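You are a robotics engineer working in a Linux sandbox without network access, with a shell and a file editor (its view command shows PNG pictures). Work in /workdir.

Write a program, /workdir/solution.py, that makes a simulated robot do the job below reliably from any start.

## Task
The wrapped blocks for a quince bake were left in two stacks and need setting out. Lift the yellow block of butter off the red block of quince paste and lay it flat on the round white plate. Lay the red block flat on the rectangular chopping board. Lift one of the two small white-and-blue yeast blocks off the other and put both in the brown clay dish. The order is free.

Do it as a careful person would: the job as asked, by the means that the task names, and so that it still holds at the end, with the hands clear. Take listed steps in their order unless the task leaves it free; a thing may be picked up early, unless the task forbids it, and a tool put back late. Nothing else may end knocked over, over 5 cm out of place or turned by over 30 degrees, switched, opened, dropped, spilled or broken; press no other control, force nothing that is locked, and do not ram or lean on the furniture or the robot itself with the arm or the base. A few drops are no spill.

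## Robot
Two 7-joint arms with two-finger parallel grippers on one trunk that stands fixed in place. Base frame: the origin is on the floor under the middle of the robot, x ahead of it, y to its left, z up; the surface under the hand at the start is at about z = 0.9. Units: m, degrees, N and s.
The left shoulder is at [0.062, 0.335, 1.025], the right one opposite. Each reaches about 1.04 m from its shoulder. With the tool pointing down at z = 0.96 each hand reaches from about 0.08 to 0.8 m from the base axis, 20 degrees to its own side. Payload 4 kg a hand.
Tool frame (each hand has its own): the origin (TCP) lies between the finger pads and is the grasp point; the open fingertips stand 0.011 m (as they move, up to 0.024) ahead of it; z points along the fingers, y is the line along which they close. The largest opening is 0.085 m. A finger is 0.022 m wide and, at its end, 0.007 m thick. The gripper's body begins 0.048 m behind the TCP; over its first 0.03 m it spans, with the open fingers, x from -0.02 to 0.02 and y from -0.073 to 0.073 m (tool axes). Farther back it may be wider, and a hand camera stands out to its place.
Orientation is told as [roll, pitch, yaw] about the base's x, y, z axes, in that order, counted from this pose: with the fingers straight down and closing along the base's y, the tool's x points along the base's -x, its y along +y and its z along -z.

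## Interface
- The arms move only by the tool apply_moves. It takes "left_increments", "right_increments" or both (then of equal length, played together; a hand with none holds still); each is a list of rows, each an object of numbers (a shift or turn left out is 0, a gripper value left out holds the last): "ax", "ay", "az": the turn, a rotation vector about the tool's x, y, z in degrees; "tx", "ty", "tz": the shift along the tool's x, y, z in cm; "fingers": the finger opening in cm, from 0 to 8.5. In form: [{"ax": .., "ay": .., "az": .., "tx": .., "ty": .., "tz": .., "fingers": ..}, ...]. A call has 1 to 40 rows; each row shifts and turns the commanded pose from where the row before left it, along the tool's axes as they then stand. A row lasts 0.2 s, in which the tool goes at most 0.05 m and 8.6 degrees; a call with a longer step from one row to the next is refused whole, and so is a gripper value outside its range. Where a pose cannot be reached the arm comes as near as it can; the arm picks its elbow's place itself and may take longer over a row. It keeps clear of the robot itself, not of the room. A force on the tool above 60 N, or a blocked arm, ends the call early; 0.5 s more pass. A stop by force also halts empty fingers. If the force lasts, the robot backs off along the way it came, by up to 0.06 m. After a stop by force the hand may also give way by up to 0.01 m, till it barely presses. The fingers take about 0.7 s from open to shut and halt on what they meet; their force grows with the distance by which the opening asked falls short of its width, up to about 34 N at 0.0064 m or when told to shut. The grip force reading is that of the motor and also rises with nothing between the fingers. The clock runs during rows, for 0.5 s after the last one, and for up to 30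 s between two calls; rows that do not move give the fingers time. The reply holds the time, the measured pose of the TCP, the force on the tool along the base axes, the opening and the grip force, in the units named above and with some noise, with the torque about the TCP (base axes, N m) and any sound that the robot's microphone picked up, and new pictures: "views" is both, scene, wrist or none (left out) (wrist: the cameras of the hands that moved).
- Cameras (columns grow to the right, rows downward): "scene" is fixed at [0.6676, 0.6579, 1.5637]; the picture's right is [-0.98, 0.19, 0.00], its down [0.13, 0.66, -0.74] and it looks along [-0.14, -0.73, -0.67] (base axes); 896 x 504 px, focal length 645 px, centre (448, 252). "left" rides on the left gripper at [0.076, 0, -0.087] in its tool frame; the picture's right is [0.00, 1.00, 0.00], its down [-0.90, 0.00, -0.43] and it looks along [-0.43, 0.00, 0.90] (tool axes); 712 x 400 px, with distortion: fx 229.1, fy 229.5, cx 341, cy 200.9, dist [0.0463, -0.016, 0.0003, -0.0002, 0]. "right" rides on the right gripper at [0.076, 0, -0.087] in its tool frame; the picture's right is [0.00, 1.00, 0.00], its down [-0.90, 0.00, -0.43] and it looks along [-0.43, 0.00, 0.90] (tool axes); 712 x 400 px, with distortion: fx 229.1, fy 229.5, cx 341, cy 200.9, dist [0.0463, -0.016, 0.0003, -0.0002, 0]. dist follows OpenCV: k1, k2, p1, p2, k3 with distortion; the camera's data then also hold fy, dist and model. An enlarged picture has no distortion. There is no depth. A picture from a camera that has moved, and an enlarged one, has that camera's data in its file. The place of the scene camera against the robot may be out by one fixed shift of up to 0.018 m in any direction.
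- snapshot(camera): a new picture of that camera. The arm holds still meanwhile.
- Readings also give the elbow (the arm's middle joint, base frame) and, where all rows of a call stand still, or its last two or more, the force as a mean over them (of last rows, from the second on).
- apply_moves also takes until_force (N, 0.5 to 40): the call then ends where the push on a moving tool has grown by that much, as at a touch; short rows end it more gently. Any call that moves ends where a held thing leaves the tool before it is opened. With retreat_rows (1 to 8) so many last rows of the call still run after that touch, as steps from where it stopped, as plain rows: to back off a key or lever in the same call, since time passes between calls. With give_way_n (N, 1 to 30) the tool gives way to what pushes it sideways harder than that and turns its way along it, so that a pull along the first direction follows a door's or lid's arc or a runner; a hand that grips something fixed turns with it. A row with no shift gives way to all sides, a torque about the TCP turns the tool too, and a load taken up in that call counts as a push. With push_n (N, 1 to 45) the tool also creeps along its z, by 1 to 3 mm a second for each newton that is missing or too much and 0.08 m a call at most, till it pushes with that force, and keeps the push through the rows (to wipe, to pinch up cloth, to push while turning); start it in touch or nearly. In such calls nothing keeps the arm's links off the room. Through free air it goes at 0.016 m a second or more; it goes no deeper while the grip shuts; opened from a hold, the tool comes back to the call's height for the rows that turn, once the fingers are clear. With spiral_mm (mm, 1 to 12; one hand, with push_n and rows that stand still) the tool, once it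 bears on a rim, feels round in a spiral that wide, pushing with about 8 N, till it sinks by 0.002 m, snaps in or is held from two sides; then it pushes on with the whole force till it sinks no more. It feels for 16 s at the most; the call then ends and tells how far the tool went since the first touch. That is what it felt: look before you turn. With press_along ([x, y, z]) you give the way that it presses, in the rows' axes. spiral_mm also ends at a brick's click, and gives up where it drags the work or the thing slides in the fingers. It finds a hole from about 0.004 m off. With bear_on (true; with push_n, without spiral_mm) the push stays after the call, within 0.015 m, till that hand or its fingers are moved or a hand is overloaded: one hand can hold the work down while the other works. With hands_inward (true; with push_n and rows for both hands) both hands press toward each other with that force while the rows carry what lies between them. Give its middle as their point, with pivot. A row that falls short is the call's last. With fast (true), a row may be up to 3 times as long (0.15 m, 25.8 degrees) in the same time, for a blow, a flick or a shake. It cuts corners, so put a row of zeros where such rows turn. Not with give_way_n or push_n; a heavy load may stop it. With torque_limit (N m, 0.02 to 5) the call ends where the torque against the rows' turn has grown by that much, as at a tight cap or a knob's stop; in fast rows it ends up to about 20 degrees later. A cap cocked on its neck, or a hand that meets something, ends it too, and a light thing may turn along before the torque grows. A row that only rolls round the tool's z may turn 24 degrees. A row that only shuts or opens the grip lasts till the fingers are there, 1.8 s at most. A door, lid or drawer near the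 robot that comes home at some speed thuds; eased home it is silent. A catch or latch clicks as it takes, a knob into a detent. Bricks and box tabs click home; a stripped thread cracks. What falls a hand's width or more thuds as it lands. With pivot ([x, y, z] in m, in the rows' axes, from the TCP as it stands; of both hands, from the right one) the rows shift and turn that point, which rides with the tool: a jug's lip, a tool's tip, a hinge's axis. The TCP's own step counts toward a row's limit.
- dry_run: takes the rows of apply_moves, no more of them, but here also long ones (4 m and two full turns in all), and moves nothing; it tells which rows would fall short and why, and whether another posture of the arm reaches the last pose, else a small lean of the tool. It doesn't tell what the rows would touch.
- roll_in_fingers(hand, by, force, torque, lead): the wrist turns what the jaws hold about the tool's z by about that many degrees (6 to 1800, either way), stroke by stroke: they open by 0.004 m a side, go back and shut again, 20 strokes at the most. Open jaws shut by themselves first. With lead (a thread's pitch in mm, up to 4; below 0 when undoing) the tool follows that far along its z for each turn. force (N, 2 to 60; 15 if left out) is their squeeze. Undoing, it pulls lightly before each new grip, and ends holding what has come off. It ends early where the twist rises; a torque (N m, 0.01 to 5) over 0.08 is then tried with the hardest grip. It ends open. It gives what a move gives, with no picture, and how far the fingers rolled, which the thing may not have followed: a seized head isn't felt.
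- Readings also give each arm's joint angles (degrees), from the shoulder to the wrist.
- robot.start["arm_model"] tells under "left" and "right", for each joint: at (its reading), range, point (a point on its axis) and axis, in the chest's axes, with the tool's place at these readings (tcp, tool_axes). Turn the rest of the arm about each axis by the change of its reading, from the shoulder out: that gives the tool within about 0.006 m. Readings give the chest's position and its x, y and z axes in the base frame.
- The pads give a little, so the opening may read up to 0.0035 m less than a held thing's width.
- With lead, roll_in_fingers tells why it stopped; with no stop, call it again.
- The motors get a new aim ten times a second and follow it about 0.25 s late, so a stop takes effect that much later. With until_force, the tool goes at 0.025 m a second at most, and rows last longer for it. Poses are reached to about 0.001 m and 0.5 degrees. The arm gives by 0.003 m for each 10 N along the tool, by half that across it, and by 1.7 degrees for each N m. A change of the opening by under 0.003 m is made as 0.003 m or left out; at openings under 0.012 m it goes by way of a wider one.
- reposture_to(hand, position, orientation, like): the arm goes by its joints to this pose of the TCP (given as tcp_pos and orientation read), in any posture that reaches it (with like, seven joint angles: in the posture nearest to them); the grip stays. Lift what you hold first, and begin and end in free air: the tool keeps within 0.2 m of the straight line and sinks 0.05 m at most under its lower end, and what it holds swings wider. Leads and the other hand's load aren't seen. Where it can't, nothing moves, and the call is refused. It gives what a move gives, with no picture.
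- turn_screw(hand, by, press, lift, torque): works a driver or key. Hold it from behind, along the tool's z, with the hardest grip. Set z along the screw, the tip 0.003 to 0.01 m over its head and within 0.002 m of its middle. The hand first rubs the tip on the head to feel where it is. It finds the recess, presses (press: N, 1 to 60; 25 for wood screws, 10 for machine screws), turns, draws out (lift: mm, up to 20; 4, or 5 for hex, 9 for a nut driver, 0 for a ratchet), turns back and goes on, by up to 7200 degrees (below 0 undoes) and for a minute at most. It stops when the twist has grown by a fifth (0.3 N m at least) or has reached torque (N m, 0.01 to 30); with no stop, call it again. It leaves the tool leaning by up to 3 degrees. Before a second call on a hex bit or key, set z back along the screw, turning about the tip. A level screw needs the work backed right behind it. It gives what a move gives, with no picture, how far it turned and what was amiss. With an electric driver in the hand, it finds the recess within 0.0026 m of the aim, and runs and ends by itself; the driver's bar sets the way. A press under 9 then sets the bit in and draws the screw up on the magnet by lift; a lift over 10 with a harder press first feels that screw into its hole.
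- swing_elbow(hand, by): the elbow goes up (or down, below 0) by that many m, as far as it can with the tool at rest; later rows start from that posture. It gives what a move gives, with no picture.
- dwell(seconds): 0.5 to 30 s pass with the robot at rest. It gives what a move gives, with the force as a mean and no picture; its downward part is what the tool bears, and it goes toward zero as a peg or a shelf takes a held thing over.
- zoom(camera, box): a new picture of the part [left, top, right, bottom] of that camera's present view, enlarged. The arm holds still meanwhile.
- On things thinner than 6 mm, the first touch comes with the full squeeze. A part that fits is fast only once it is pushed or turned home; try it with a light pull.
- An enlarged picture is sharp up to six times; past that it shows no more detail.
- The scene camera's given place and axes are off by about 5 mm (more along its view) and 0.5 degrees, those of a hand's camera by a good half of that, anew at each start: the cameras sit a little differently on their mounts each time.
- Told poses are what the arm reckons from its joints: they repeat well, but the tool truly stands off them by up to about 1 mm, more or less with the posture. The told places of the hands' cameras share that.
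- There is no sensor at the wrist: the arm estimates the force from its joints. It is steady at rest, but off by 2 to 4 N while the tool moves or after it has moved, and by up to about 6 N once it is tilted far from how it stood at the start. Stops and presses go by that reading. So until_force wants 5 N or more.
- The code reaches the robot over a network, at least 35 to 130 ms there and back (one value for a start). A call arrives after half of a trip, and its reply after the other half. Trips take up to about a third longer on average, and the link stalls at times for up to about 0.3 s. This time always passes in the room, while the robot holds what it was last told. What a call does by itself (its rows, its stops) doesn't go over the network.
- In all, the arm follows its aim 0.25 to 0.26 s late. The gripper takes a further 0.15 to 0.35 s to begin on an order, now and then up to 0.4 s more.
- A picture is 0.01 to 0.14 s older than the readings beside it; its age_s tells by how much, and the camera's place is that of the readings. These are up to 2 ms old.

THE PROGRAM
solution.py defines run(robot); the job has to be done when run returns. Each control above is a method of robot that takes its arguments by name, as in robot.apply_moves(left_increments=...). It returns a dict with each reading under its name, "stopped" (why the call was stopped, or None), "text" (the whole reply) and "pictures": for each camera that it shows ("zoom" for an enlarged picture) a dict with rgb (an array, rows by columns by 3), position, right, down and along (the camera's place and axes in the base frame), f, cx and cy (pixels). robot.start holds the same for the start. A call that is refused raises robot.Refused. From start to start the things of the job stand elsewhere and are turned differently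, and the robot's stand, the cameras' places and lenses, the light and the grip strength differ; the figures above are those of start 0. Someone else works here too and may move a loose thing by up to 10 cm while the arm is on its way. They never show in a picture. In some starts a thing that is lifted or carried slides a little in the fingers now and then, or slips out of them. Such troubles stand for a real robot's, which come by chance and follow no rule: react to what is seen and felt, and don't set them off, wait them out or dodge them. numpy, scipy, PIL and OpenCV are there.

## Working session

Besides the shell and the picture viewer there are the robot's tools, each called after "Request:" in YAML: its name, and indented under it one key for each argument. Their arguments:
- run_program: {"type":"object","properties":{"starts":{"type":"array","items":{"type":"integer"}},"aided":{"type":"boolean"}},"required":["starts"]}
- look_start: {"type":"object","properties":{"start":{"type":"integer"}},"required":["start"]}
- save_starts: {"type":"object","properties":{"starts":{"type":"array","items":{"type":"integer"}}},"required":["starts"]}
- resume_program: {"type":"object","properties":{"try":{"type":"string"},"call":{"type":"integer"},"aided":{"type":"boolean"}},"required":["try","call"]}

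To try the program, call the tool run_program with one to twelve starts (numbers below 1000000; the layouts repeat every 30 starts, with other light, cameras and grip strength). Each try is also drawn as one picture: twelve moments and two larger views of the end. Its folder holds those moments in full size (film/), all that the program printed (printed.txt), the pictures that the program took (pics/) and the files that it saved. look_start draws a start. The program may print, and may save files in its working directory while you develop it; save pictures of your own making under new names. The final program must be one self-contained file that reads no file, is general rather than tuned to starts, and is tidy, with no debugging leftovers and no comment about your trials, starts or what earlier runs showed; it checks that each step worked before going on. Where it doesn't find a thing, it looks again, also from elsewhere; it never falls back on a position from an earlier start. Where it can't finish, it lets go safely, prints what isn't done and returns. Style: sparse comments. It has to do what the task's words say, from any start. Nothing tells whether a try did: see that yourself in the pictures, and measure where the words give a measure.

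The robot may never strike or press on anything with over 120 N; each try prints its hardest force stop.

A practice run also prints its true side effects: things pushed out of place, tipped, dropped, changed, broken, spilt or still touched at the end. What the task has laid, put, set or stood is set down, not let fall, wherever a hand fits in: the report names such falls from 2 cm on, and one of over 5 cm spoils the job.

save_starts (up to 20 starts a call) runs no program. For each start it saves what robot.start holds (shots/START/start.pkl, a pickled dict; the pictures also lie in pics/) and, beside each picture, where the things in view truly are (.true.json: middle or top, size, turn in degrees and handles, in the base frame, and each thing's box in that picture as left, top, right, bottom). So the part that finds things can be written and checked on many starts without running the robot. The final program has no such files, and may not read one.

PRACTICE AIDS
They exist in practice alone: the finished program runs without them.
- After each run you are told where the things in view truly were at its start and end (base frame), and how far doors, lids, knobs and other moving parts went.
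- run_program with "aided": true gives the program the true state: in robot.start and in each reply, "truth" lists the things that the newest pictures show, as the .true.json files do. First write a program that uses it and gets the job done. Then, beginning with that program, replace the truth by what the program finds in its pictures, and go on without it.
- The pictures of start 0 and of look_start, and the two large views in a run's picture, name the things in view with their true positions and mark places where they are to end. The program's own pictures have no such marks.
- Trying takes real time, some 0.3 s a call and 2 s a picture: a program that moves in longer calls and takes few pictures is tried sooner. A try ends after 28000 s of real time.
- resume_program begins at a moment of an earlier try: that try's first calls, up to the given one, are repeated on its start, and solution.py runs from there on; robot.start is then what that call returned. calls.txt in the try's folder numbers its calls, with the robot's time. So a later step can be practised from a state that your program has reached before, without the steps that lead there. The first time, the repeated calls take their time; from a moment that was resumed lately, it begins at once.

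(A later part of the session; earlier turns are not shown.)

View /workdir/pics/a.png

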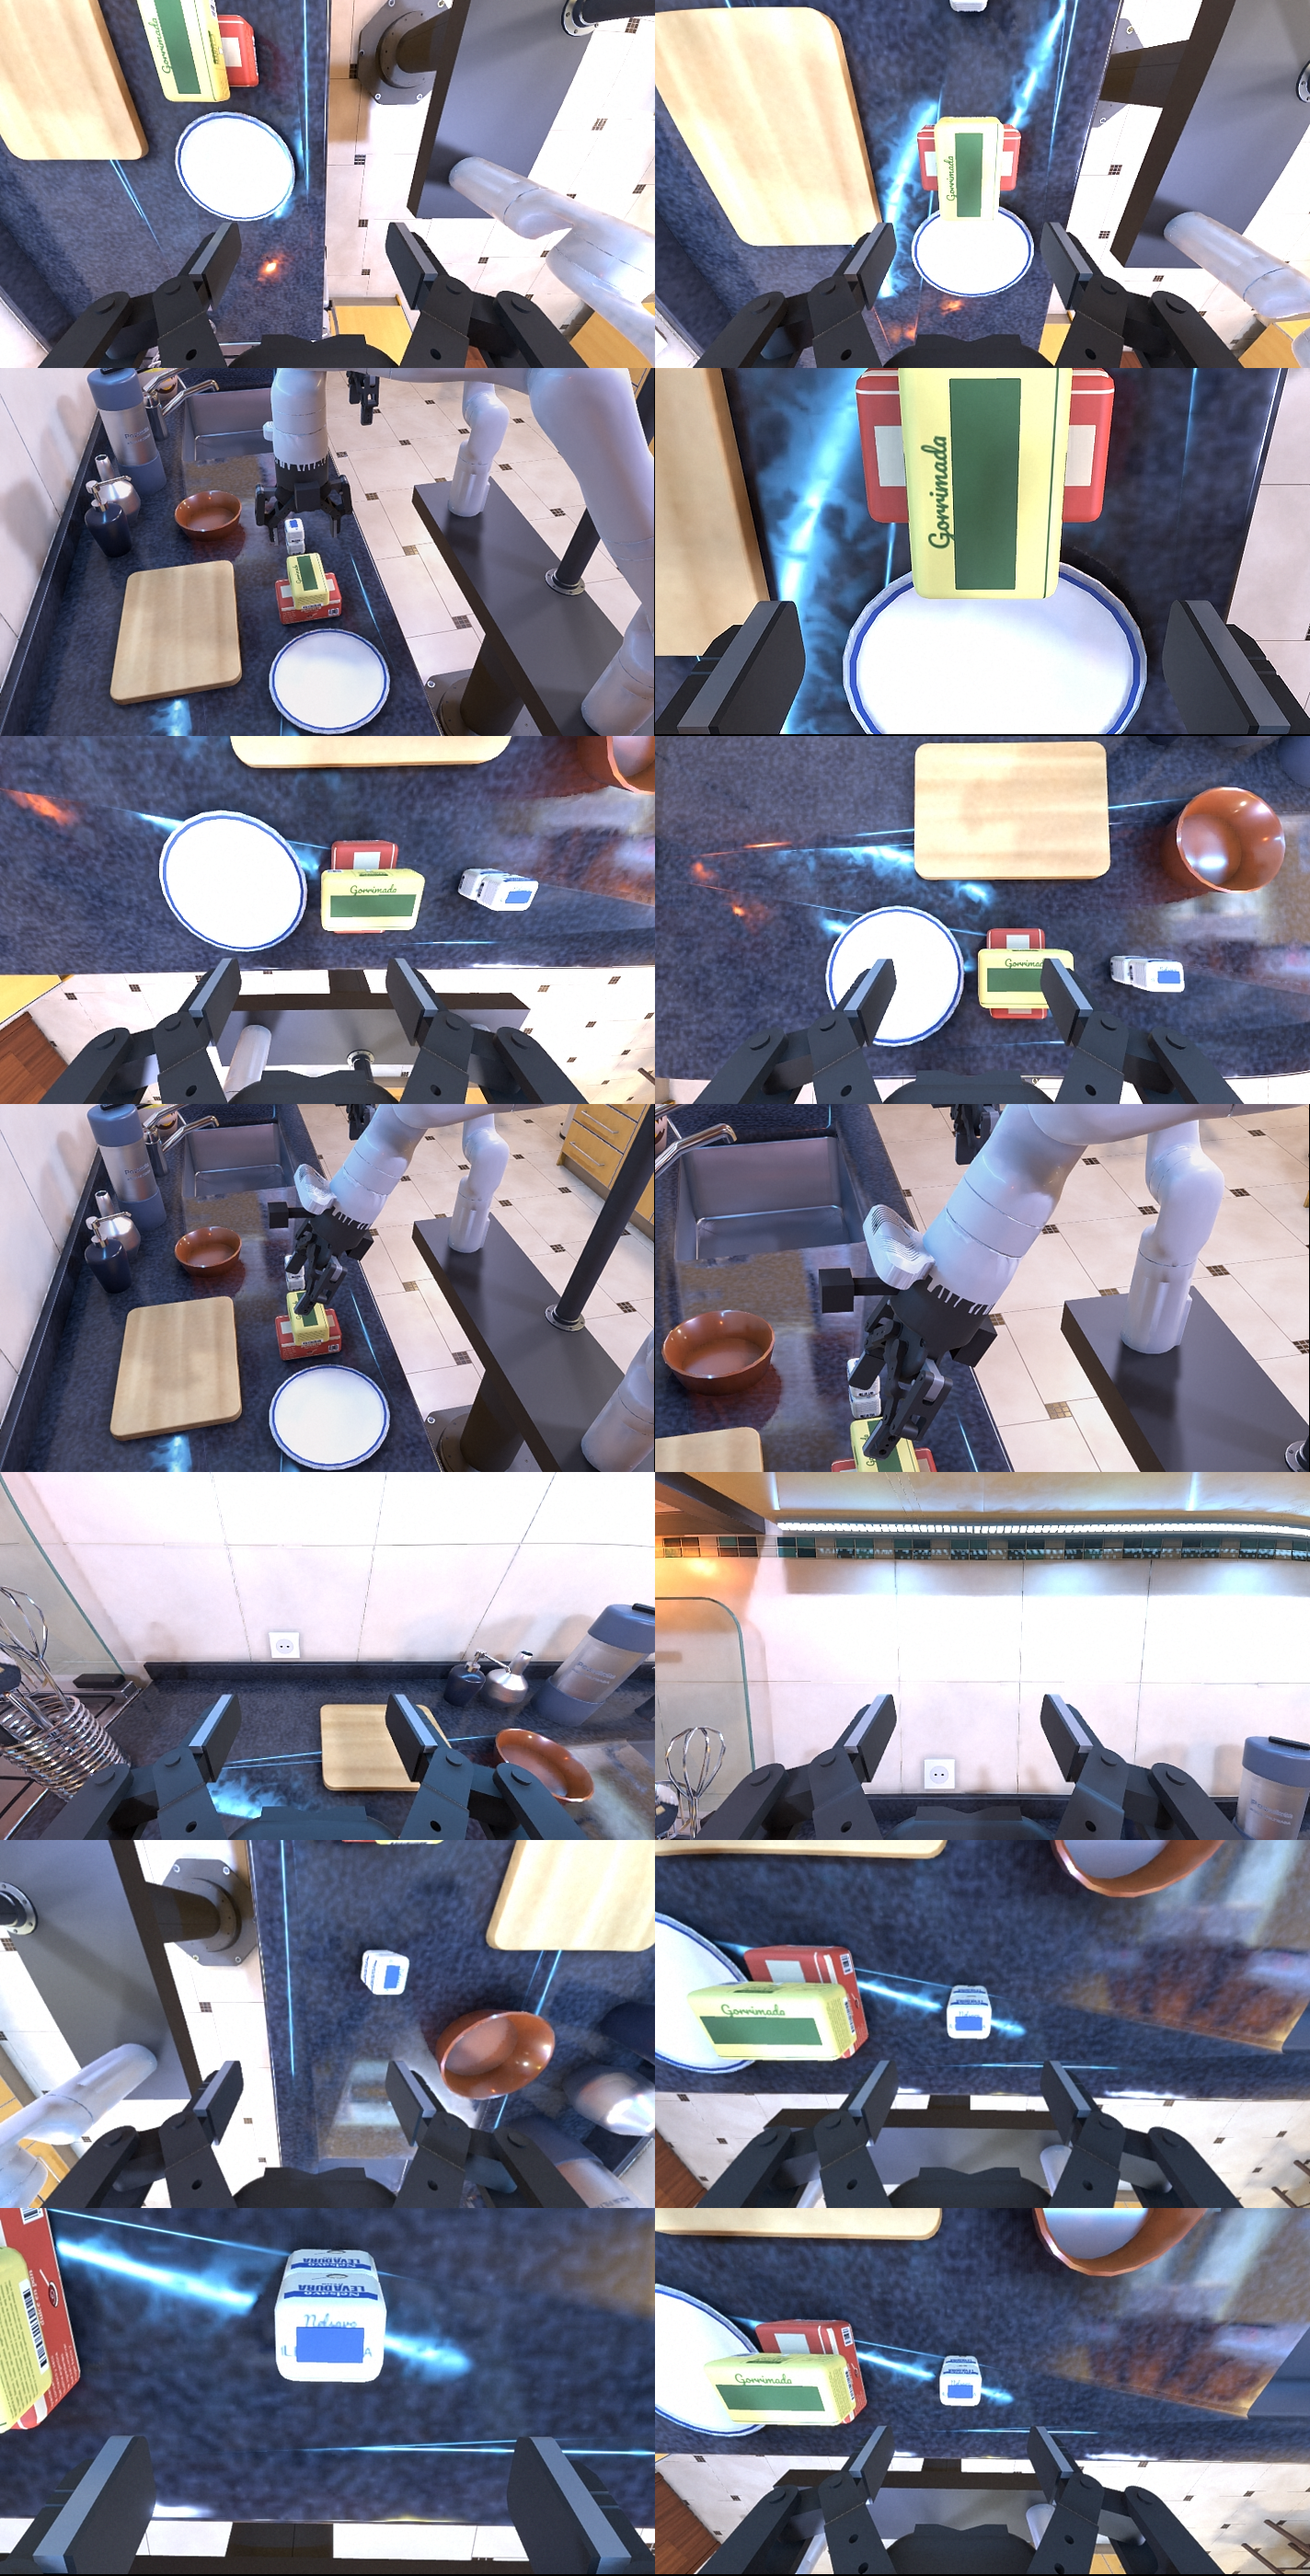

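```bash
cd /workdir; cat > solution.py <<'E'
import numpy as np, pickle, cv2
from scipy.spatial.transform import Rotation as Rot
DOWN=np.diag([1.,-1,-1])
def frame(a): return Rot.from_euler('ZYX',[a[0],-a[1],a[2]],degrees=True).as_matrix()@DOWN
def wrap(a): return (a+180)%360-180
SH={'left':np.array([.061,.335,1.025]),'right':np.array([.061,-.335,1.025])}
def az(h,p): d=p-SH[h]; return np.degrees(np.arctan2(d[1],d[0]))
def span(h,p,a): return np.linalg.norm(p-.3095*frame(a)[:,2]-SH[h])
SIZE={'butter pack':(.1,.06,.04),'quince paste pack':(.11,.07,.05),'yeast pack':(.04,.035,.035)}
def tip(w): return .024-.057+np.sqrt(.057**2-max(w/2-.005,0)**2)
class Job:
    def __init__(s,robot):
        s.robot=robot; s.r=robot.start; s.log=[]; s.T={}; s.note(robot.start,'start')
    def note(s,r,tag):
        by={}
        for t in r.get('truth',[]):
            if 'centre' in t and 'size' in t: by.setdefault(t['name'],[]).append(t)
        for n,l in by.items():
            old=s.T.get(n)
            if old and n in ('dessert plate','clay dish','wooden board') and np.linalg.norm(np.subtract(old[0]['centre'],l[0]['centre']))>.003: print('   MOVED',n,old[0]['centre'],old[0]['yaw'],l[0]['centre'],l[0]['yaw'])
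            s.T[n]=l
        for c,p in r['pictures'].items():
            q=dict(p); q['rgb']=cv2.imencode('.png',p['rgb'])[1]
            s.log.append(dict(tag=tag,cam=c,pic=q,truth=r.get('truth'),r={k:v for k,v in s.r.items() if k not in('pictures','truth','text','arm_model')}))
    def pose(s,h):
        R=Rot.from_euler('xyz',s.r[h+'_orientation'],degrees=True).as_matrix()@np.diag([-1.,1,-1])
        a=Rot.from_matrix(R@DOWN).as_euler('ZYX',degrees=True)*[1,-1,1]
        p=np.array(s.r[h+'_tcp_pos'])
        g=az(h,p)+s.r[h+'_joint angles'][6]*(-1 if h=='left' else 1)
        a[0]=g+wrap(a[0]-g)
        return p,a
    def rows(s,h,way,step=.04,turn=8):
        p,a=s.pose(h); out=[]
        for q,b in way:
            q=np.array(q,float);b=np.array(b,float)
            n=int(max(1,np.ceil(np.linalg.norm(q-p)/step),np.ceil(np.linalg.norm(b-a)/turn)))
            for i in range(n):
                A,B=frame(a+(b-a)*i/n),frame(a+(b-a)*(i+1)/n)
                out.append(dict(zip(['tx','ty','tz','ax','ay','az'],map(float,[*(A.T@(q-p)/n*100),*Rot.from_matrix(A.T@B).as_rotvec(degrees=True)]))))
            p,a=q,b
        return out
    def call(s,h,rows,tag,**k):
        for i in range(0,len(rows),40):
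            s.r=r=s.robot.apply_moves(**{h+'_increments':rows[i:i+40]},**k)
            extra=[l for l in r['text'].split('\n') if not l.startswith(('left_','right_','chest','clock'))]
            print(tag,h[0],r['clock'],r[h+'_tcp_pos'],s.pose(h)[1].round(1),'w',r[h+'_gripper_width'],r[h+'_gripper_force'],'F',r[h+'_ft_force'],r['stopped'],extra, r[h+'_joint angles'])
            if r['stopped']: return r['stopped']
    def go(s,h,way,tag,step=.04,fingers=None,**k):
        rows=s.rows(h,way,step)
        if fingers is not None: rows[0]['fingers']=fingers*100
        return s.call(h,rows,tag,**k)
    def zoom(s,c,box,tag): s.note(s.robot.zoom(camera=c,box=box),tag+':'+c)
    def scene(s,tag): s.note(s.robot.snapshot(camera='scene'),tag)
    def get(s,n): 
        l=s.T[n]
        if n=='yeast pack':
            d=np.array(s.T['clay dish'][0]['centre'])
            l=sorted([t for t in l if np.linalg.norm((t['centre']-d)[:2])>.055],key=lambda t:-t['centre'][2])
            if not l: return None
        return l[0]
    def transfer(s,h,n,dest,off,floor):
        size=SIZE[n]
        for attempt in range(3):
            s.scene('pre')
            t=s.get(n)
            if t is None: return
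            for look in range(3):
                c=np.array(t['centre']); 
                hd=az(h,c)+(wrap(2*(t['yaw']-az(h,c)))/2)
                d=np.array(s.T[dest][0]['centre'])
                lean=25
                while lean<40 and span(h,np.array([*(d[:2]+off*np.array([np.cos(np.radians(az(h,d))),np.sin(np.radians(az(h,d)))])),1.0]),(az(h,d),lean,0))>.70: lean+=5
                a=np.array([hd,lean,0]); R=frame(a); L=np.radians(lean)
                low=tip(size[1])*np.cos(L)+.011*np.sin(L)
                g=c.copy(); g[2]=max(c[2]-size[2]/2+low+.005,c[2]+size[2]/2-(.034*np.cos(L)-.02*np.sin(L)))
                g[:2]-=(g[2]-c[2])*np.tan(L)*np.array([np.cos(np.radians(hd)),np.sin(np.radians(hd))])*.5
                v=g-.09*R[:,2]
                p,_=s.pose(h)
                s.go(h,[((*v[:2],max(v[2],min(p[2],1.1))),a),(v,a)],'view',fingers=.085)
                s.zoom(h,[163,100,519,300],'close')
                t2=s.get(n); print('   thing',t2)
                if np.linalg.norm(np.subtract(t2['centre'],c))<.003: break
                print('   MOVED',n,t,t2); t=t2
            s.go(h,[(g-.03*R[:,2],a)],'down',step=.02)
            s.go(h,[(g,a)],'down2',step=.005,until_force=8)
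            s.call(h,[{'fingers':(size[1]-.004)*100}],'close')
            s.zoom(h,[0,0,712,400],'gripped'); print('   thing',[(t['centre'],t['yaw'],t['tilt']) for t in s.T[n]])
            under=g[2]-(c[2]-size[2]/2)
            z=max(c[2]-size[2]/2+.02,.965)+under
            if s.go(h,[((*g[:2],z),a)],'lift',step=.015): print('DROP');s.go(h,[(s.pose(h)[0]+[0,0,.08],a)],'up',fingers=.085);s.zoom(h,[0,0,712,400],'drop');print(s.T[n]);continue
            drop=False
            for look in range(3):
                d=np.array(s.T[dest][0]['centre']); b=np.array([az(h,d),lean,0]); u=np.array([np.cos(np.radians(b[0])),np.sin(np.radians(b[0]))])
                q=np.array([*(d[:2]+u*(off-np.linalg.norm((g-c)[:2]))),z])
                if s.go(h,[(q,b)],'carry',step=.03): drop=True;break
                s.zoom(h,[0,0,712,400],'over'); s.scene('over'); print('   thing',[(t['centre'],t['yaw'],t['tilt']) for t in s.T[n]])
                if np.linalg.norm(np.array(s.T[dest][0]['centre'])-d)<.003: break
            if not drop:
                q[2]=floor+under
                drop=s.go(h,[(q+[0,0,.015],b)],'lower',step=.015)
            if drop:
                print('DROP');s.go(h,[(s.pose(h)[0]+[0,0,.08],s.pose(h)[1])],'up',fingers=.085);s.zoom(h,[0,0,712,400],'drop');print(s.T[n]);continue
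            s.go(h,[(q-[0,0,.006],b)],'touch to %.4f'%q[2],step=.002,until_force=6)
            s.call(h,[{'fingers':min(8.5,(size[1]+.014)*100)}],'open')
            p,_=s.pose(h)
            s.go(h,[(p-.09*frame(b)[:,2],b)],'back',step=.02)
            s.call(h,[{'fingers':8.5}],'open')
            s.zoom(h,[120,60,560,310],'placed'); print('   thing',[(t['centre'],t['yaw'],t['tilt']) for t in s.T[n]])
            return
    def park(s,h):
        p,a=s.pose(h); y=SH[h][1]
        s.go(h,[((p[0]-.03,p[1],1.12),a),((.38,y,1.15),(0,25,0))],'park')
def run(robot):
    s=Job(robot)
    try:
        for h,y in (('left',.25),('right',-.2)):
            s.go(h,[((.5,y,1.22),(0,25,0))],'survey')
            s.zoom(h,[0,0,712,400],'survey')
        s.park('right')
        s.transfer('left','butter pack','dessert plate',0,.904)
        s.transfer('left','quince paste pack','wooden board',-.02,.918)
        s.park('left')
        s.transfer('right','yeast pack','clay dish',.024,.906)
        s.transfer('right','yeast pack','clay dish',-.024,.906)
        s.park('right')
        s.scene('end')
    finally: pickle.dump(s.log,open('log.pkl','wb'))
E
```

```text
(no output)
```

Request:
run_program:
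  starts: [0]
  aided: true

```text
start 0: the program ran to its end; ended at 100 s after 76 calls; force stops 0; side effects: none; picture: runs/004_start0/film.png
truly, at the start (base frame, m): butter pack middle [0.58, 0.09, 0.97], turned -90.0 degrees; dessert plate top [0.574, 0.252, 0.904], turned 0.0 degrees; quince paste pack middle [0.58, 0.09, 0.925], turned 0.0 degrees; wooden board middle [0.81, 0.09, 0.909], turned -90.0 degrees; yeast pack middle [0.58, -0.07, 0.952], turned -90.0 degrees; clay dish top [0.751, -0.191, 0.906], turned 156.0 degrees; yeast pack middle [0.58, -0.07, 0.917], turned -90.0 degrees; dessert plate middle [0.574, 0.252, 0.91], turned 0.0 degrees; clay dish middle [0.751, -0.191, 0.921], turned 156.0 degrees
truly, at the end (base frame, m): butter pack middle [0.574, 0.252, 0.929], turned -9.0 degrees; dessert plate top [0.574, 0.252, 0.904], turned 0.0 degrees; quince paste pack middle [0.792, 0.097, 0.943], turned -18.0 degrees; wooden board middle [0.81, 0.09, 0.909], turned -90.0 degrees; yeast pack middle [0.776, -0.187, 0.923], turned -168.0 degrees; clay dish top [0.751, -0.191, 0.906], turned 156.0 degrees; yeast pack middle [0.727, -0.197, 0.923], turned -168.0 degrees; dessert plate middle [0.574, 0.252, 0.91], turned 0.0 degrees
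truly, parts that move: water filter lever turns from 0 (shut) to 80 (open) degrees: 0 at the start, 0 to 0 on the way, 0 at the end; wide top drawer slides from 0 (shut) to 400 (open) mm: 0 at the start, 0 to 0 on the way, 0 at the end; soap pump slides from 0 (shut) to 18 (open) mm: -0 at the start, -0 to -0 on the way, -0 at the end; wide middle drawer slides from 0 (shut) to 400 (open) mm: 0 at the start, 0 to 0 on the way, 0 at the end; tap temperature collar turns from 0 (shut) to 60 (open) degrees: 0 at the start, 0 to 0 on the way, 0 at the end
0.0, -150.0]"] [14.9, 37.8, 2.2, 80.1, -29.7, 59.8, 91.5]
close r 83.8 [0.5802, -0.0725, 0.9296] [90.1 25.1  0. ] w 0.0348 19.8 F [1.4, -0.1, 1.1] None ["right joints allow a turn about the tool's z of: [290.0, -150.0]"] [14.6, 37.7, 1.9, 80.3, -30.0, 59.6, 91.8]
   thing [([0.776, -0.187, 0.923], -168.0, 0), ([0.581, -0.07, 0.918], -90.0, 0)]
lift r 85.6 [0.5806, -0.073, 0.9958] [89.7 25.  -0.2] w 0.0348 19.7 F [1.2, -0.6, 0.5] None ["right joints allow a turn about the tool's z of: [280.0, -150.0]"] [14.9, 33.9, 2.5, 74.2, -27.8, 68.1, 86.4]
carry r 88.1 [0.7248, -0.1956, 0.9948] [12.3 25.1 -0.1] w 0.0348 19.3 F [-0.3, -1.6, 1.3] None ["right joints allow a turn about the tool's z of: [210.0, -200.0]"] [27.7, 37.6, 31.1, 72.0, -27.0, 51.3, 18.7]
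   thing [([0.776, -0.187, 0.923], -168.0, 0), ([0.727, -0.196, 0.983], -168.0, 0)]
lower r 89.6 [0.7242, -0.1967, 0.9517] [11.4 25.  -0.2] w 0.0348 19.0 F [-1.0, -1.6, 1.2] None ["right joints allow a turn about the tool's z of: [210.0, -210.0]"] [27.4, 39.6, 29.5, 76.5, -28.3, 44.9, 19.6]
touch to 0.9361 r 92.7 [0.7248, -0.197, 0.9354] [11.9 25.1 -0.1] w 0.0348 18.9 F [-0.7, -1.6, 1.6] stopped in row 11 (right hand): the force on the tool changed by as much as was asked; the commanded pose now lies on the row's line, as far along as the tool got ["right joints allow a turn about the tool's z of: [220.0, -210.0]", "stopped in row 11 (right hand): the force on the tool changed by as much as was asked; the commanded pose now lies on the row's line, as far along as the tool got"] [26.6, 40.5, 28.1, 77.8, -29.0, 42.6, 21.1]
open r 94.0 [0.7248, -0.197, 0.9354] [11.9 25.1 -0.1] w 0.0493 0.0 F [-0.5, -1.6, 1.6] None ["right joints allow a turn about the tool's z of: [220.0, -210.0]"] [26.6, 40.5, 28.1, 77.8, -28.9, 42.6, 21.1]
back r 95.6 [0.6871, -0.2041, 1.0166] [11.9 24.7  0.2] w 0.0493 0.1 F [-0.6, -1.5, 1.2] None ["right joints allow a turn about the tool's z of: [220.0, -210.0]"] [29.2, 31.5, 30.9, 78.0, -23.8, 51.0, 17.6]
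open r 97.0 [0.6869, -0.2052, 1.0168] [11.9 24.8  0.2] w 0.0851 0.2 F [-0.6, -1.2, 2.1] None ["right joints allow a turn about the tool's z of: [220.0, -210.0]"] [29.1, 31.5, 30.8, 78.1, -23.8, 51.0, 17.7]
   thing [([0.776, -0.187, 0.923], -168.0, 0), ([0.727, -0.197, 0.923], -168.0, 0)]
park r 99.8 [0.3799, -0.3337, 1.1495] [-0.3 25.2  0.4] w 0.0851 0.2 F [-0.2, -1.7, 1.4] None ["right joints allow a turn about the tool's z of: [250.0, -250.0]"] [41.6, -21.6, 25.4, 107.5, 16.8, 68.0, -19.0]
```

```bash
cd /workdir; cat runs/004*/printed.txt | cut -c1-260
```

```text
survey l 5.2 [0.5003, 0.2498, 1.2202] [ 0.2 25.  -0.3] w 0.0851 0.0 F [0.1, 0.3, -0.2] None ["left joints allow a turn about the tool's z of: [190.0, -160.0]"] [15.8, 1.3, 1.8, 78.6, 5.8, 75.8, -14.4]
survey r 10.5 [0.5008, -0.1996, 1.2194] [-0.2 25.1  0.3] w 0.0851 0.1 F [-0.1, -1.6, 1.1] None ["right joints allow a turn about the tool's z of: [150.0, -200.0]"] [11.0, 3.9, -12.6, 76.1, 10.7, 76.9, -23.9]
park r 12.7 [0.3789, -0.3366, 1.1512] [ 0.3 24.9 -0. ] w 0.0851 0.0 F [0.9, -0.7, 1.9] None ["right joints allow a turn about the tool's z of: [250.0, -250.0]"] [4.5, -17.6, 4.4, 106.5, 1.3, 66.1, 0.0]
view l 16.2 [0.5802, 0.1296, 1.0571] [-90.2  24.8   0.2] w 0.0851 0.1 F [0.7, 0.6, -1.1] None ["left joints allow a turn about the tool's z of: [140.0, -280.0]"] [4.2, 30.8, -6.2, 68.3, -21.8, 77.5, 84.9]
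   thing {'name': 'butter pack', 'centre': [0.58, 0.09, 0.97], 'size': [0.1, 0.06, 0.04], 'yaw': -90.0, 'tilt': 0, 'foot_top_z': [0.95, 0.99]}
down l 17.4 [0.579, 0.1044, 1.0028] [-89.6  25.2  -0.1] w 0.0851 0.2 F [0.6, -0.5, -0.3] None ["left joints allow a turn about the tool's z of: [140.0, -280.0]"] [6.1, 33.1, -7.1, 74.8, -22.4, 68.3, 85.4]
down2 l 19.4 [0.5805, 0.0913, 0.9771] [-90.1  24.7   0. ] w 0.0851 0.1 F [0.5, -0.5, -1.5] None ["left joints allow a turn about the tool's z of: [140.0, -280.0]"] [7.5, 35.0, -7.4, 76.3, -22.0, 64.8, 85.5]
close l 21.1 [0.5805, 0.0916, 0.9769] [-90.1  24.7   0. ] w 0.0583 11.6 F [0.5, 0.4, -1.0] None ["left joints allow a turn about the tool's z of: [140.0, -280.0]"] [7.5, 35.0, -7.4, 76.3, -21.9, 64.8, 85.5]
   thing [([0.58, 0.09, 0.97], -90.0, 0)]
lift l 22.2 [0.5808, 0.0914, 0.9964] [-90.   25.1  -0.2] w 0.0583 11.3 F [-0.6, -0.8, -3.8] None ["left joints allow a turn about the tool's z of: [140.0, -280.0]"] [7.2, 34.2, -7.6, 74.1, -21.9, 67.7, 84.5]
carry l 24.9 [0.5723, 0.2526, 0.9964] [-9.3 25.4 -0.3] w 0.0583 11.8 F [-0.5, 0.4, -3.1] None ["left joints allow a turn about the tool's z of: [230.0, -230.0]"] [24.6, 15.6, 21.1, 104.7, -12.8, 35.9, 12.6]
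   thing [([0.573, 0.252, 0.989], -9.0, 1)]
lower l 26.5 [0.5715, 0.2521, 0.9451] [-9.  24.9  0.3] w 0.0583 11.0 F [0.5, 0.9, -2.8] None ["left joints allow a turn about the tool's z of: [230.0, -230.0]"] [22.9, 19.8, 18.8, 109.5, -15.3, 27.4, 14.4]
touch to 0.9302 l 28.8 [0.5729, 0.252, 0.9355] [-9.  25.   0.3] w 0.0583 11.3 F [-0.6, 0.2, -0.8] stopped in row 9 (left hand): the force on the tool changed by as much as was asked; the commanded pose now lies on the row's line, as far along as the tool got [
open l 29.9 [0.5729, 0.2519, 0.9355] [-9.  25.   0.3] w 0.0744 0.0 F [-0.3, 0.1, -0.5] None ["left joints allow a turn about the tool's z of: [230.0, -240.0]"] [22.2, 20.8, 17.9, 110.1, -16.0, 25.8, 15.1]
back l 31.5 [0.5354, 0.2585, 1.0165] [-9.3 24.9 -0.2] w 0.0744 0.0 F [0.9, 1.0, -0.5] None ["left joints allow a turn about the tool's z of: [180.0, -230.0]"] [26.0, 9.6, 21.2, 107.9, -8.2, 38.6, 8.8]
open l 32.7 [0.5351, 0.2585, 1.0167] [-9.3 24.8 -0.2] w 0.0851 0.0 F [0.2, 0.7, -0.5] None ["left joints allow a turn about the tool's z of: [180.0, -230.0]"] [26.0, 9.6, 21.2, 107.9, -8.2, 38.7, 8.8]
   thing [([0.574, 0.252, 0.929], -9.0, 0)]
view l 34.8 [0.5412, 0.0902, 1.0098] [-0.  24.8  0. ] w 0.0851 0.1 F [0.5, 0.8, -0.1] None ["left joints allow a turn about the tool's z of: [250.0, -200.0]"] [50.3, 19.8, 22.1, 95.9, 7.3, 44.3, -35.0]
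   thing {'name': 'quince paste pack', 'centre': [0.58, 0.09, 0.925], 'size': [0.11, 0.07, 0.05], 'yaw': 0.0, 'tilt': 0, 'foot_top_z': [0.9, 0.95]}
down l 36.3 [0.5674, 0.0893, 0.9544] [-0.  25.2 -0.1] w 0.0851 0.1 F [0.6, -0.4, 0.0] None ["left joints allow a turn about the tool's z of: [250.0, -200.0]"] [48.3, 26.3, 22.9, 97.9, 3.7, 35.5, -32.1]
down2 l 38.1 [0.5789, 0.0904, 0.9274] [-0.  25.2 -0.1] w 0.0851 0.1 F [0.4, 0.7, -0.6] None ["left joints allow a turn about the tool's z of: [250.0, -200.0]"] [46.4, 29.4, 21.9, 98.3, 2.7, 31.8, -31.2]
close l 39.9 [0.5794, 0.0899, 0.9291] [-0.  25.  -0.1] w 0.0684 12.0 F [-0.8, 0.1, 3.8] None ["left joints allow a turn about the tool's z of: [250.0, -200.0]"] [46.2, 29.4, 21.7, 97.9, 2.5, 32.4, -31.0]
   thing [([0.58, 0.09, 0.925], 0.0, 0)]
lift l 41.6 [0.5791, 0.0904, 0.9915] [-0.1 25.  -0.1] w 0.068 11.3 F [1.2, 0.3, -5.6] None ["left joints allow a turn about the tool's z of: [240.0, -200.0]"] [46.5, 24.8, 22.0, 92.1, 3.5, 42.5, -30.2]
carry l 43.7 [0.7908, 0.0962, 0.9925] [-17.9  25.   -0.1] w 0.068 11.5 F [-0.3, 0.1, -5.7] None ["left joints allow a turn about the tool's z of: [190.0, -190.0]"] [20.1, 50.0, 7.3, 44.1, -7.1, 61.1, 3.4]
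   thing [([0.792, 0.096, 0.988], -18.0, 0)]
lower l 45.1 [0.7905, 0.096, 0.96] [-17.9  25.2   0. ] w 0.068 11.9 F [-1.9, 1.0, -5.5] None ["left joints allow a turn about the tool's z of: [190.0, -200.0]"] [20.3, 50.5, 7.1, 49.0, -7.1, 55.6, 3.6]
touch to 0.9456 l 47.9 [0.7906, 0.0972, 0.9471] [-18.3  25.    0.2] w 0.0684 11.3 F [0.0, 0.3, -1.6] stopped in row 11 (left hand): the force on the tool changed by as much as was asked; the commanded pose now lies on the row's line, as far along as the tool g
open l 49.1 [0.7907, 0.0972, 0.9474] [-18.3  25.1   0.2] w 0.084 0.1 F [0.4, 0.3, 0.1] None ["left joints allow a turn about the tool's z of: [190.0, -200.0]"] [20.2, 51.0, 6.9, 50.3, -7.0, 53.9, 4.1]
back l 50.6 [0.7544, 0.1085, 1.0291] [-18.3  24.7   0.2] w 0.084 0.0 F [1.9, 0.9, -0.7] None ["left joints allow a turn about the tool's z of: [190.0, -200.0]"] [20.4, 42.7, 6.9, 51.7, -6.1, 61.2, 3.7]
open l 51.4 [0.7547, 0.1086, 1.0289] [-18.3  24.7   0.2] w 0.084 0.0 F [1.8, 1.0, -0.7] None ["left joints allow a turn about the tool's z of: [190.0, -200.0]"] [20.3, 42.8, 6.9, 51.5, -6.1, 61.3, 3.7]
   thing [([0.792, 0.097, 0.943], -18.0, 0)]
park l 55.6 [0.3805, 0.3344, 1.1509] [ 0.1 24.9 -0.2] w 0.084 0.1 F [-0.6, 0.8, -0.6] None ["left joints allow a turn about the tool's z of: [250.0, -250.0]"] [18.0, -18.1, 12.4, 106.7, 6.5, 66.3, -6.8]
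view r 59.1 [0.5803, -0.1105, 1.046] [90.  24.9 -0.1] w 0.0851 0.1 F [0.2, 0.0, 1.0] None ["right joints allow a turn about the tool's z of: [280.0, -140.0]"] [11.5, 31.2, 3.4, 69.4, -27.1, 76.8, 87.0]
   thing {'name': 'yeast pack', 'centre': [0.58, -0.07, 0.952], 'size': [0.04, 0.035, 0.035], 'yaw': -90.0, 'tilt': 0, 'foot_top_z': [0.935, 0.97]}
down r 60.4 [0.5798, -0.0858, 0.992] [90.  25.1  0. ] w 0.0851 0.1 F [1.0, -0.8, 0.5] None ["right joints allow a turn about the tool's z of: [280.0, -140.0]"] [14.3, 33.8, 3.8, 75.1, -28.9, 68.6, 89.0]
down2 r 62.3 [0.5799, -0.0732, 0.9645] [90.  25.1  0. ] w 0.0851 0.0 F [0.6, -1.5, 0.8] None ["right joints allow a turn about the tool's z of: [280.0, -150.0]"] [15.2, 35.6, 3.1, 77.2, -29.3, 64.5, 89.5]
close r 63.7 [0.5799, -0.0734, 0.9648] [90.  25.1  0. ] w 0.0348 19.4 F [0.7, -1.4, 1.0] None ["right joints allow a turn about the tool's z of: [280.0, -150.0]"] [15.2, 35.6, 3.1, 77.2, -29.3, 64.5, 89.5]
   thing [([0.58, -0.07, 0.953], -90.0, 0), ([0.58, -0.07, 0.917], -90.0, 0)]
lift r 65.0 [0.5796, -0.0736, 0.995] [90.  25.1  0. ] w 0.0348 18.7 F [0.0, 0.2, -0.6] None ["right joints allow a turn about the tool's z of: [280.0, -140.0]"] [15.3, 34.0, 3.2, 74.2, -28.3, 68.5, 87.1]
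carry r 67.7 [0.7719, -0.1857, 0.9949] [12.  25.1 -0.3] w 0.0348 19.3 F [0.3, -2.0, 0.6] None ["right joints allow a turn about the tool's z of: [200.0, -190.0]"] [25.1, 44.6, 31.2, 58.6, -27.9, 57.5, 15.7]
   thing [([0.775, -0.185, 0.983], -168.0, 0), ([0.58, -0.07, 0.917], -90.0, 0)]
lower r 69.0 [0.7716, -0.1872, 0.952] [11.9 24.7 -0. ] w 0.0348 18.5 F [1.2, -1.3, 1.4] None ["right joints allow a turn about the tool's z of: [210.0, -200.0]"] [24.6, 46.3, 29.4, 63.0, -29.0, 51.9, 17.5]
touch to 0.9361 r 72.0 [0.7721, -0.1871, 0.9356] [11.8 25.2  0.2] w 0.0348 19.6 F [0.1, -1.0, 2.5] stopped in row 11 (right hand): the force on the tool changed by as much as was asked; the commanded pose now lies on the row's line, as far along as the tool go
open r 73.0 [0.7721, -0.1871, 0.9355] [11.8 25.2  0.2] w 0.0493 0.1 F [0.4, -1.0, 1.9] None ["right joints allow a turn about the tool's z of: [210.0, -200.0]"] [24.3, 46.8, 28.4, 65.3, -29.6, 48.7, 18.6]
back r 74.6 [0.7343, -0.1936, 1.0168] [11.4 24.8  0. ] w 0.0493 0.0 F [0.2, -1.0, 0.7] None ["right joints allow a turn about the tool's z of: [210.0, -200.0]"] [26.7, 38.2, 30.7, 66.3, -25.2, 56.1, 15.5]
open r 75.9 [0.7341, -0.1947, 1.0174] [11.4 24.8  0. ] w 0.0851 0.0 F [0.3, -0.9, 1.2] None ["right joints allow a turn about the tool's z of: [210.0, -200.0]"] [26.6, 38.1, 30.6, 66.3, -25.2, 56.1, 15.6]
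   thing [([0.776, -0.187, 0.923], -168.0, 0), ([0.58, -0.07, 0.917], -90.0, 0)]
view r 78.9 [0.5801, -0.1112, 1.0109] [90.2 25.2  0. ] w 0.0851 0.0 F [0.2, -0.6, 1.7] None ["right joints allow a turn about the tool's z of: [280.0, -140.0]"] [10.7, 32.4, 2.4, 74.0, -27.7, 71.7, 89.9]
   thing {'name': 'yeast pack', 'centre': [0.58, -0.07, 0.917], 'size': [0.04, 0.035, 0.035], 'yaw': -90.0, 'tilt': 0, 'foot_top_z': [0.9, 0.935]}
down r 80.3 [0.5803, -0.0861, 0.9565] [90.  24.8  0.1] w 0.0851 0.0 F [0.9, -0.4, 1.4] None ["right joints allow a turn about the tool's z of: [290.0, -150.0]"] [13.0, 35.8, 1.2, 78.4, -28.1, 63.4, 90.3]
down2 r 82.0 [0.5803, -0.0728, 0.9292] [90.  24.8  0.1] w 0.0851 0.0 F [1.4, -0.3, 1.2] None ["right joints allow a turn about the tool's z of: [290.0, -150.0]"] [14.9, 37.8, 2.2, 80.1, -29.7, 59.8, 91.5]
close r 83.8 [0.5802, -0.0725, 0.9296] [90.1 25.1  0. ] w 0.0348 19.8 F [1.4, -0.1, 1.1] None ["right joints allow a turn about the tool's z of: [290.0, -150.0]"] [14.6, 37.7, 1.9, 80.3, -30.0, 59.6, 91.8]
   thing [([0.776, -0.187, 0.923], -168.0, 0), ([0.581, -0.07, 0.918], -90.0, 0)]
lift r 85.6 [0.5806, -0.073, 0.9958] [89.7 25.  -0.2] w 0.0348 19.7 F [1.2, -0.6, 0.5] None ["right joints allow a turn about the tool's z of: [280.0, -150.0]"] [14.9, 33.9, 2.5, 74.2, -27.8, 68.1, 86.4]
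carry r 88.1 [0.7248, -0.1956, 0.9948] [12.3 25.1 -0.1] w 0.0348 19.3 F [-0.3, -1.6, 1.3] None ["right joints allow a turn about the tool's z of: [210.0, -200.0]"] [27.7, 37.6, 31.1, 72.0, -27.0, 51.3, 18.7]
   thing [([0.776, -0.187, 0.923], -168.0, 0), ([0.727, -0.196, 0.983], -168.0, 0)]
lower r 89.6 [0.7242, -0.1967, 0.9517] [11.4 25.  -0.2] w 0.0348 19.0 F [-1.0, -1.6, 1.2] None ["right joints allow a turn about the tool's z of: [210.0, -210.0]"] [27.4, 39.6, 29.5, 76.5, -28.3, 44.9, 19.6]
touch to 0.9361 r 92.7 [0.7248, -0.197, 0.9354] [11.9 25.1 -0.1] w 0.0348 18.9 F [-0.7, -1.6, 1.6] stopped in row 11 (right hand): the force on the tool changed by as much as was asked; the commanded pose now lies on the row's line, as far along as the tool go
open r 94.0 [0.7248, -0.197, 0.9354] [11.9 25.1 -0.1] w 0.0493 0.0 F [-0.5, -1.6, 1.6] None ["right joints allow a turn about the tool's z of: [220.0, -210.0]"] [26.6, 40.5, 28.1, 77.8, -28.9, 42.6, 21.1]
back r 95.6 [0.6871, -0.2041, 1.0166] [11.9 24.7  0.2] w 0.0493 0.1 F [-0.6, -1.5, 1.2] None ["right joints allow a turn about the tool's z of: [220.0, -210.0]"] [29.2, 31.5, 30.9, 78.0, -23.8, 51.0, 17.6]
open r 97.0 [0.6869, -0.2052, 1.0168] [11.9 24.8  0.2] w 0.0851 0.2 F [-0.6, -1.2, 2.1] None ["right joints allow a turn about the tool's z of: [220.0, -210.0]"] [29.1, 31.5, 30.8, 78.1, -23.8, 51.0, 17.7]
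   thing [([0.776, -0.187, 0.923], -168.0, 0), ([0.727, -0.197, 0.923], -168.0, 0)]
park r 99.8 [0.3799, -0.3337, 1.1495] [-0.3 25.2  0.4] w 0.0851 0.2 F [-0.2, -1.7, 1.4] None ["right joints allow a turn about the tool's z of: [250.0, -250.0]"] [41.6, -21.6, 25.4, 107.5, 16.8, 68.0, -19.0]
```

```bash
cd /workdir; cat > ml.py <<'E'
import sys,pickle,cv2,numpy as np,glob
def load(run):
    L=pickle.load(open(glob.glob(f'runs/{run}*/log.pkl')[0],'rb'))
    for e in L: e['pic']['rgb']=cv2.imdecode(e['pic']['rgb'],1)
    return L
def sheet(ims,out,cols=4,w=445,h=250):
    W=np.zeros((h*((len(ims)+cols-1)//cols),w*cols,3),np.uint8)
    for j,(im,tag) in enumerate(ims):
        k=min(w/im.shape[1],h/im.shape[0]); im=cv2.resize(im,None,fx=k,fy=k,interpolation=cv2.INTER_AREA)[:h,:w]
        im=np.ascontiguousarray(im); cv2.putText(im,tag,(3,14),0,.45,(0,255,0),1)
        W[j//cols*h:j//cols*h+im.shape[0],j%cols*w:j%cols*w+im.shape[1]]=im
    cv2.imwrite(out,W[...,::-1])
if __name__=='__main__':
    L=load(sys.argv[1]); tags=sys.argv[2].split(',')
    sheet([(e['pic']['rgb'],f"{i} {e['tag']}") for i,e in enumerate(L) if any(e['tag'].startswith(t) for t in tags)],'pics/a.png')
E
python3 ml.py 004 survey,close,gripped,over:,placed,end
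```

```text
(no output)
```

View /workdir/pics/a.png

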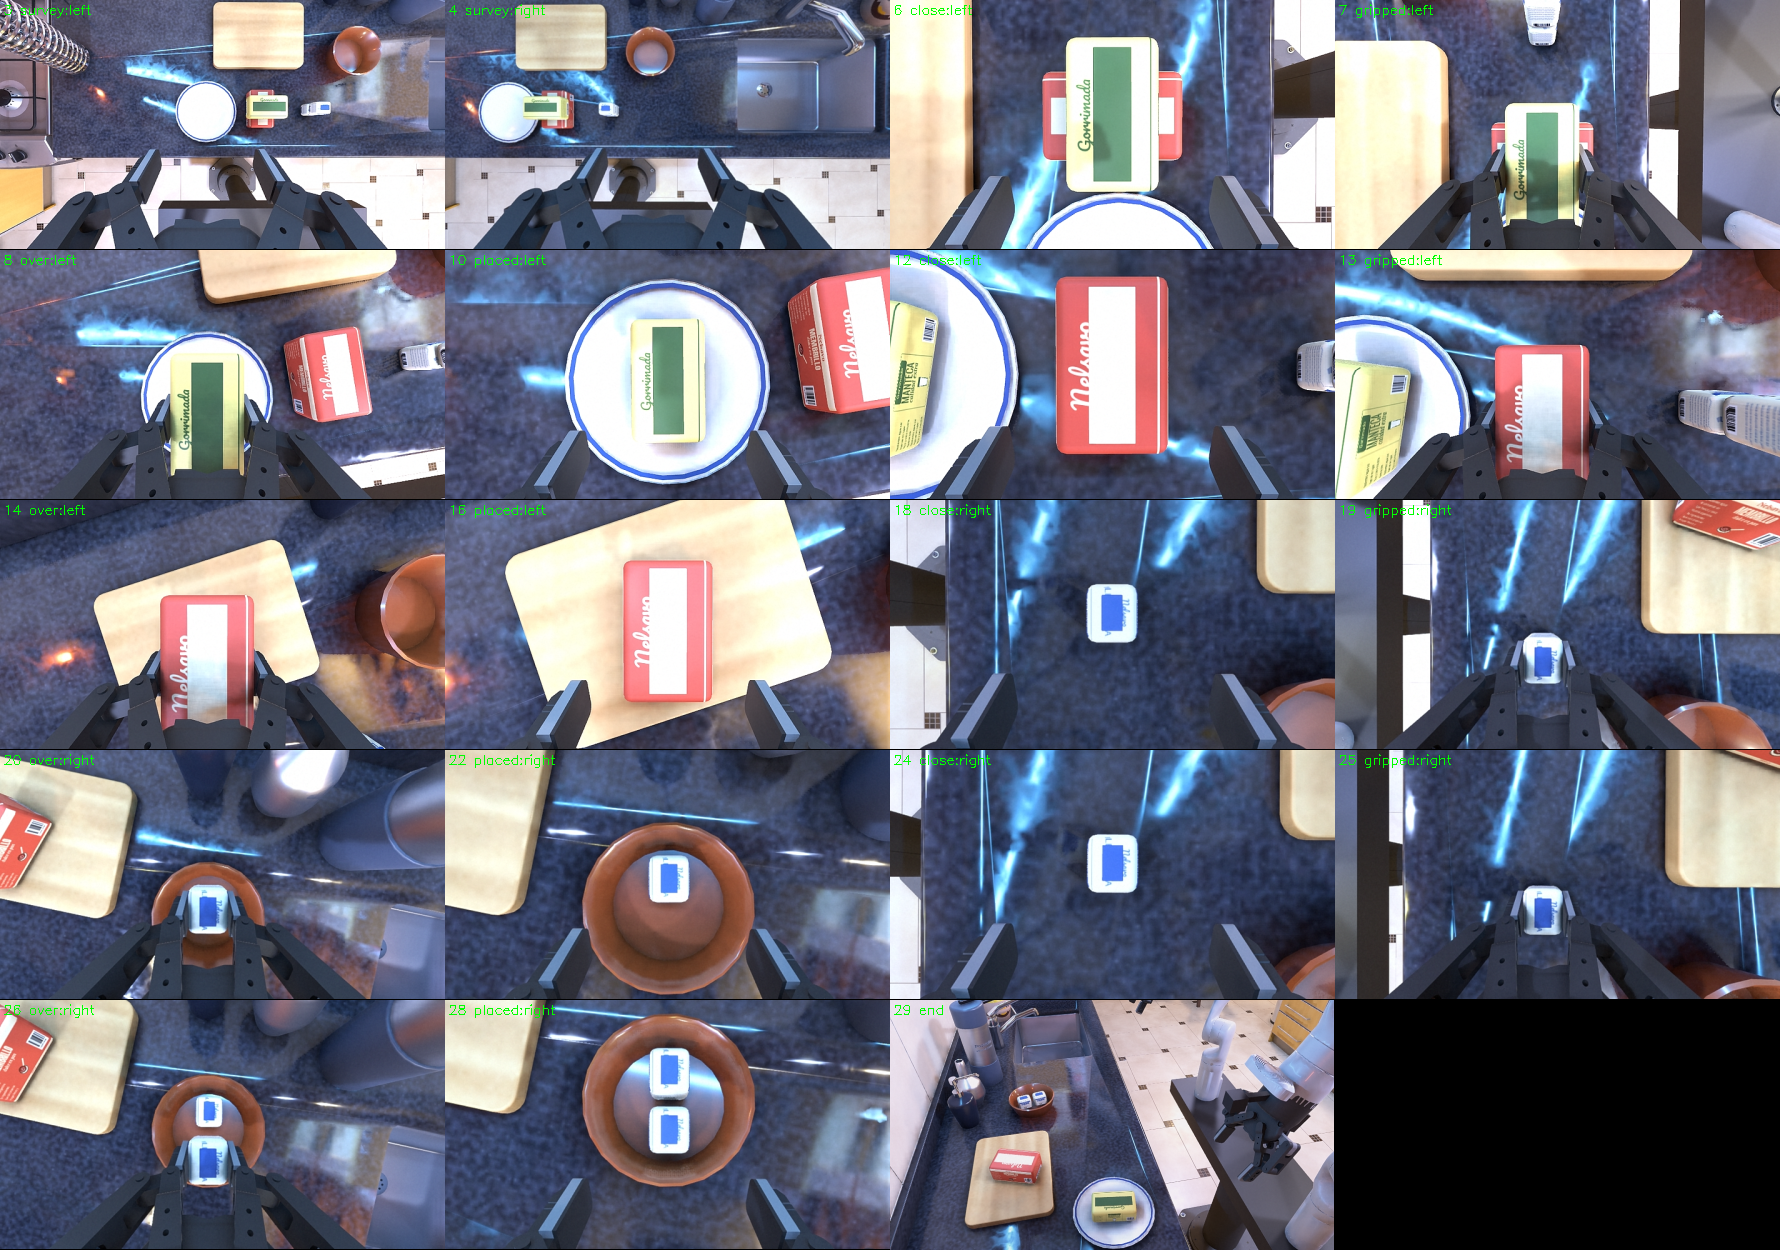

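```bash
cd /workdir; python3 - <<'E'
s=open('solution.py').read()
s=s.replace("DOWN=np.diag","""import builtins
LOG=[]
def print(*a):
    t=' '.join(map(str,a)); LOG.append(t)
    if 'MOVED' in t or 'DROP' in t: builtins.print(t[:330])
DOWN=np.diag""",1)
s=s.replace("if not l.startswith(('left_','right_','chest','clock'))]","if not l.startswith(('left_','right_','chest','clock','stopped','left joints','right joints'))]")
s=s.replace("r['stopped'],extra, r[h+'_joint angles'])","(r['stopped'] or '')[:90],extra,'elb',r[h+'_elbow'])")
s=s.replace("finally: pickle.dump(s.log,open('log.pkl','wb'))","finally: pickle.dump(s.log,open('log.pkl','wb')); open('log.txt','w').write('\\n'.join(LOG))")
open('solution.py','w').write(s)
E
```

```text
(no output)
```

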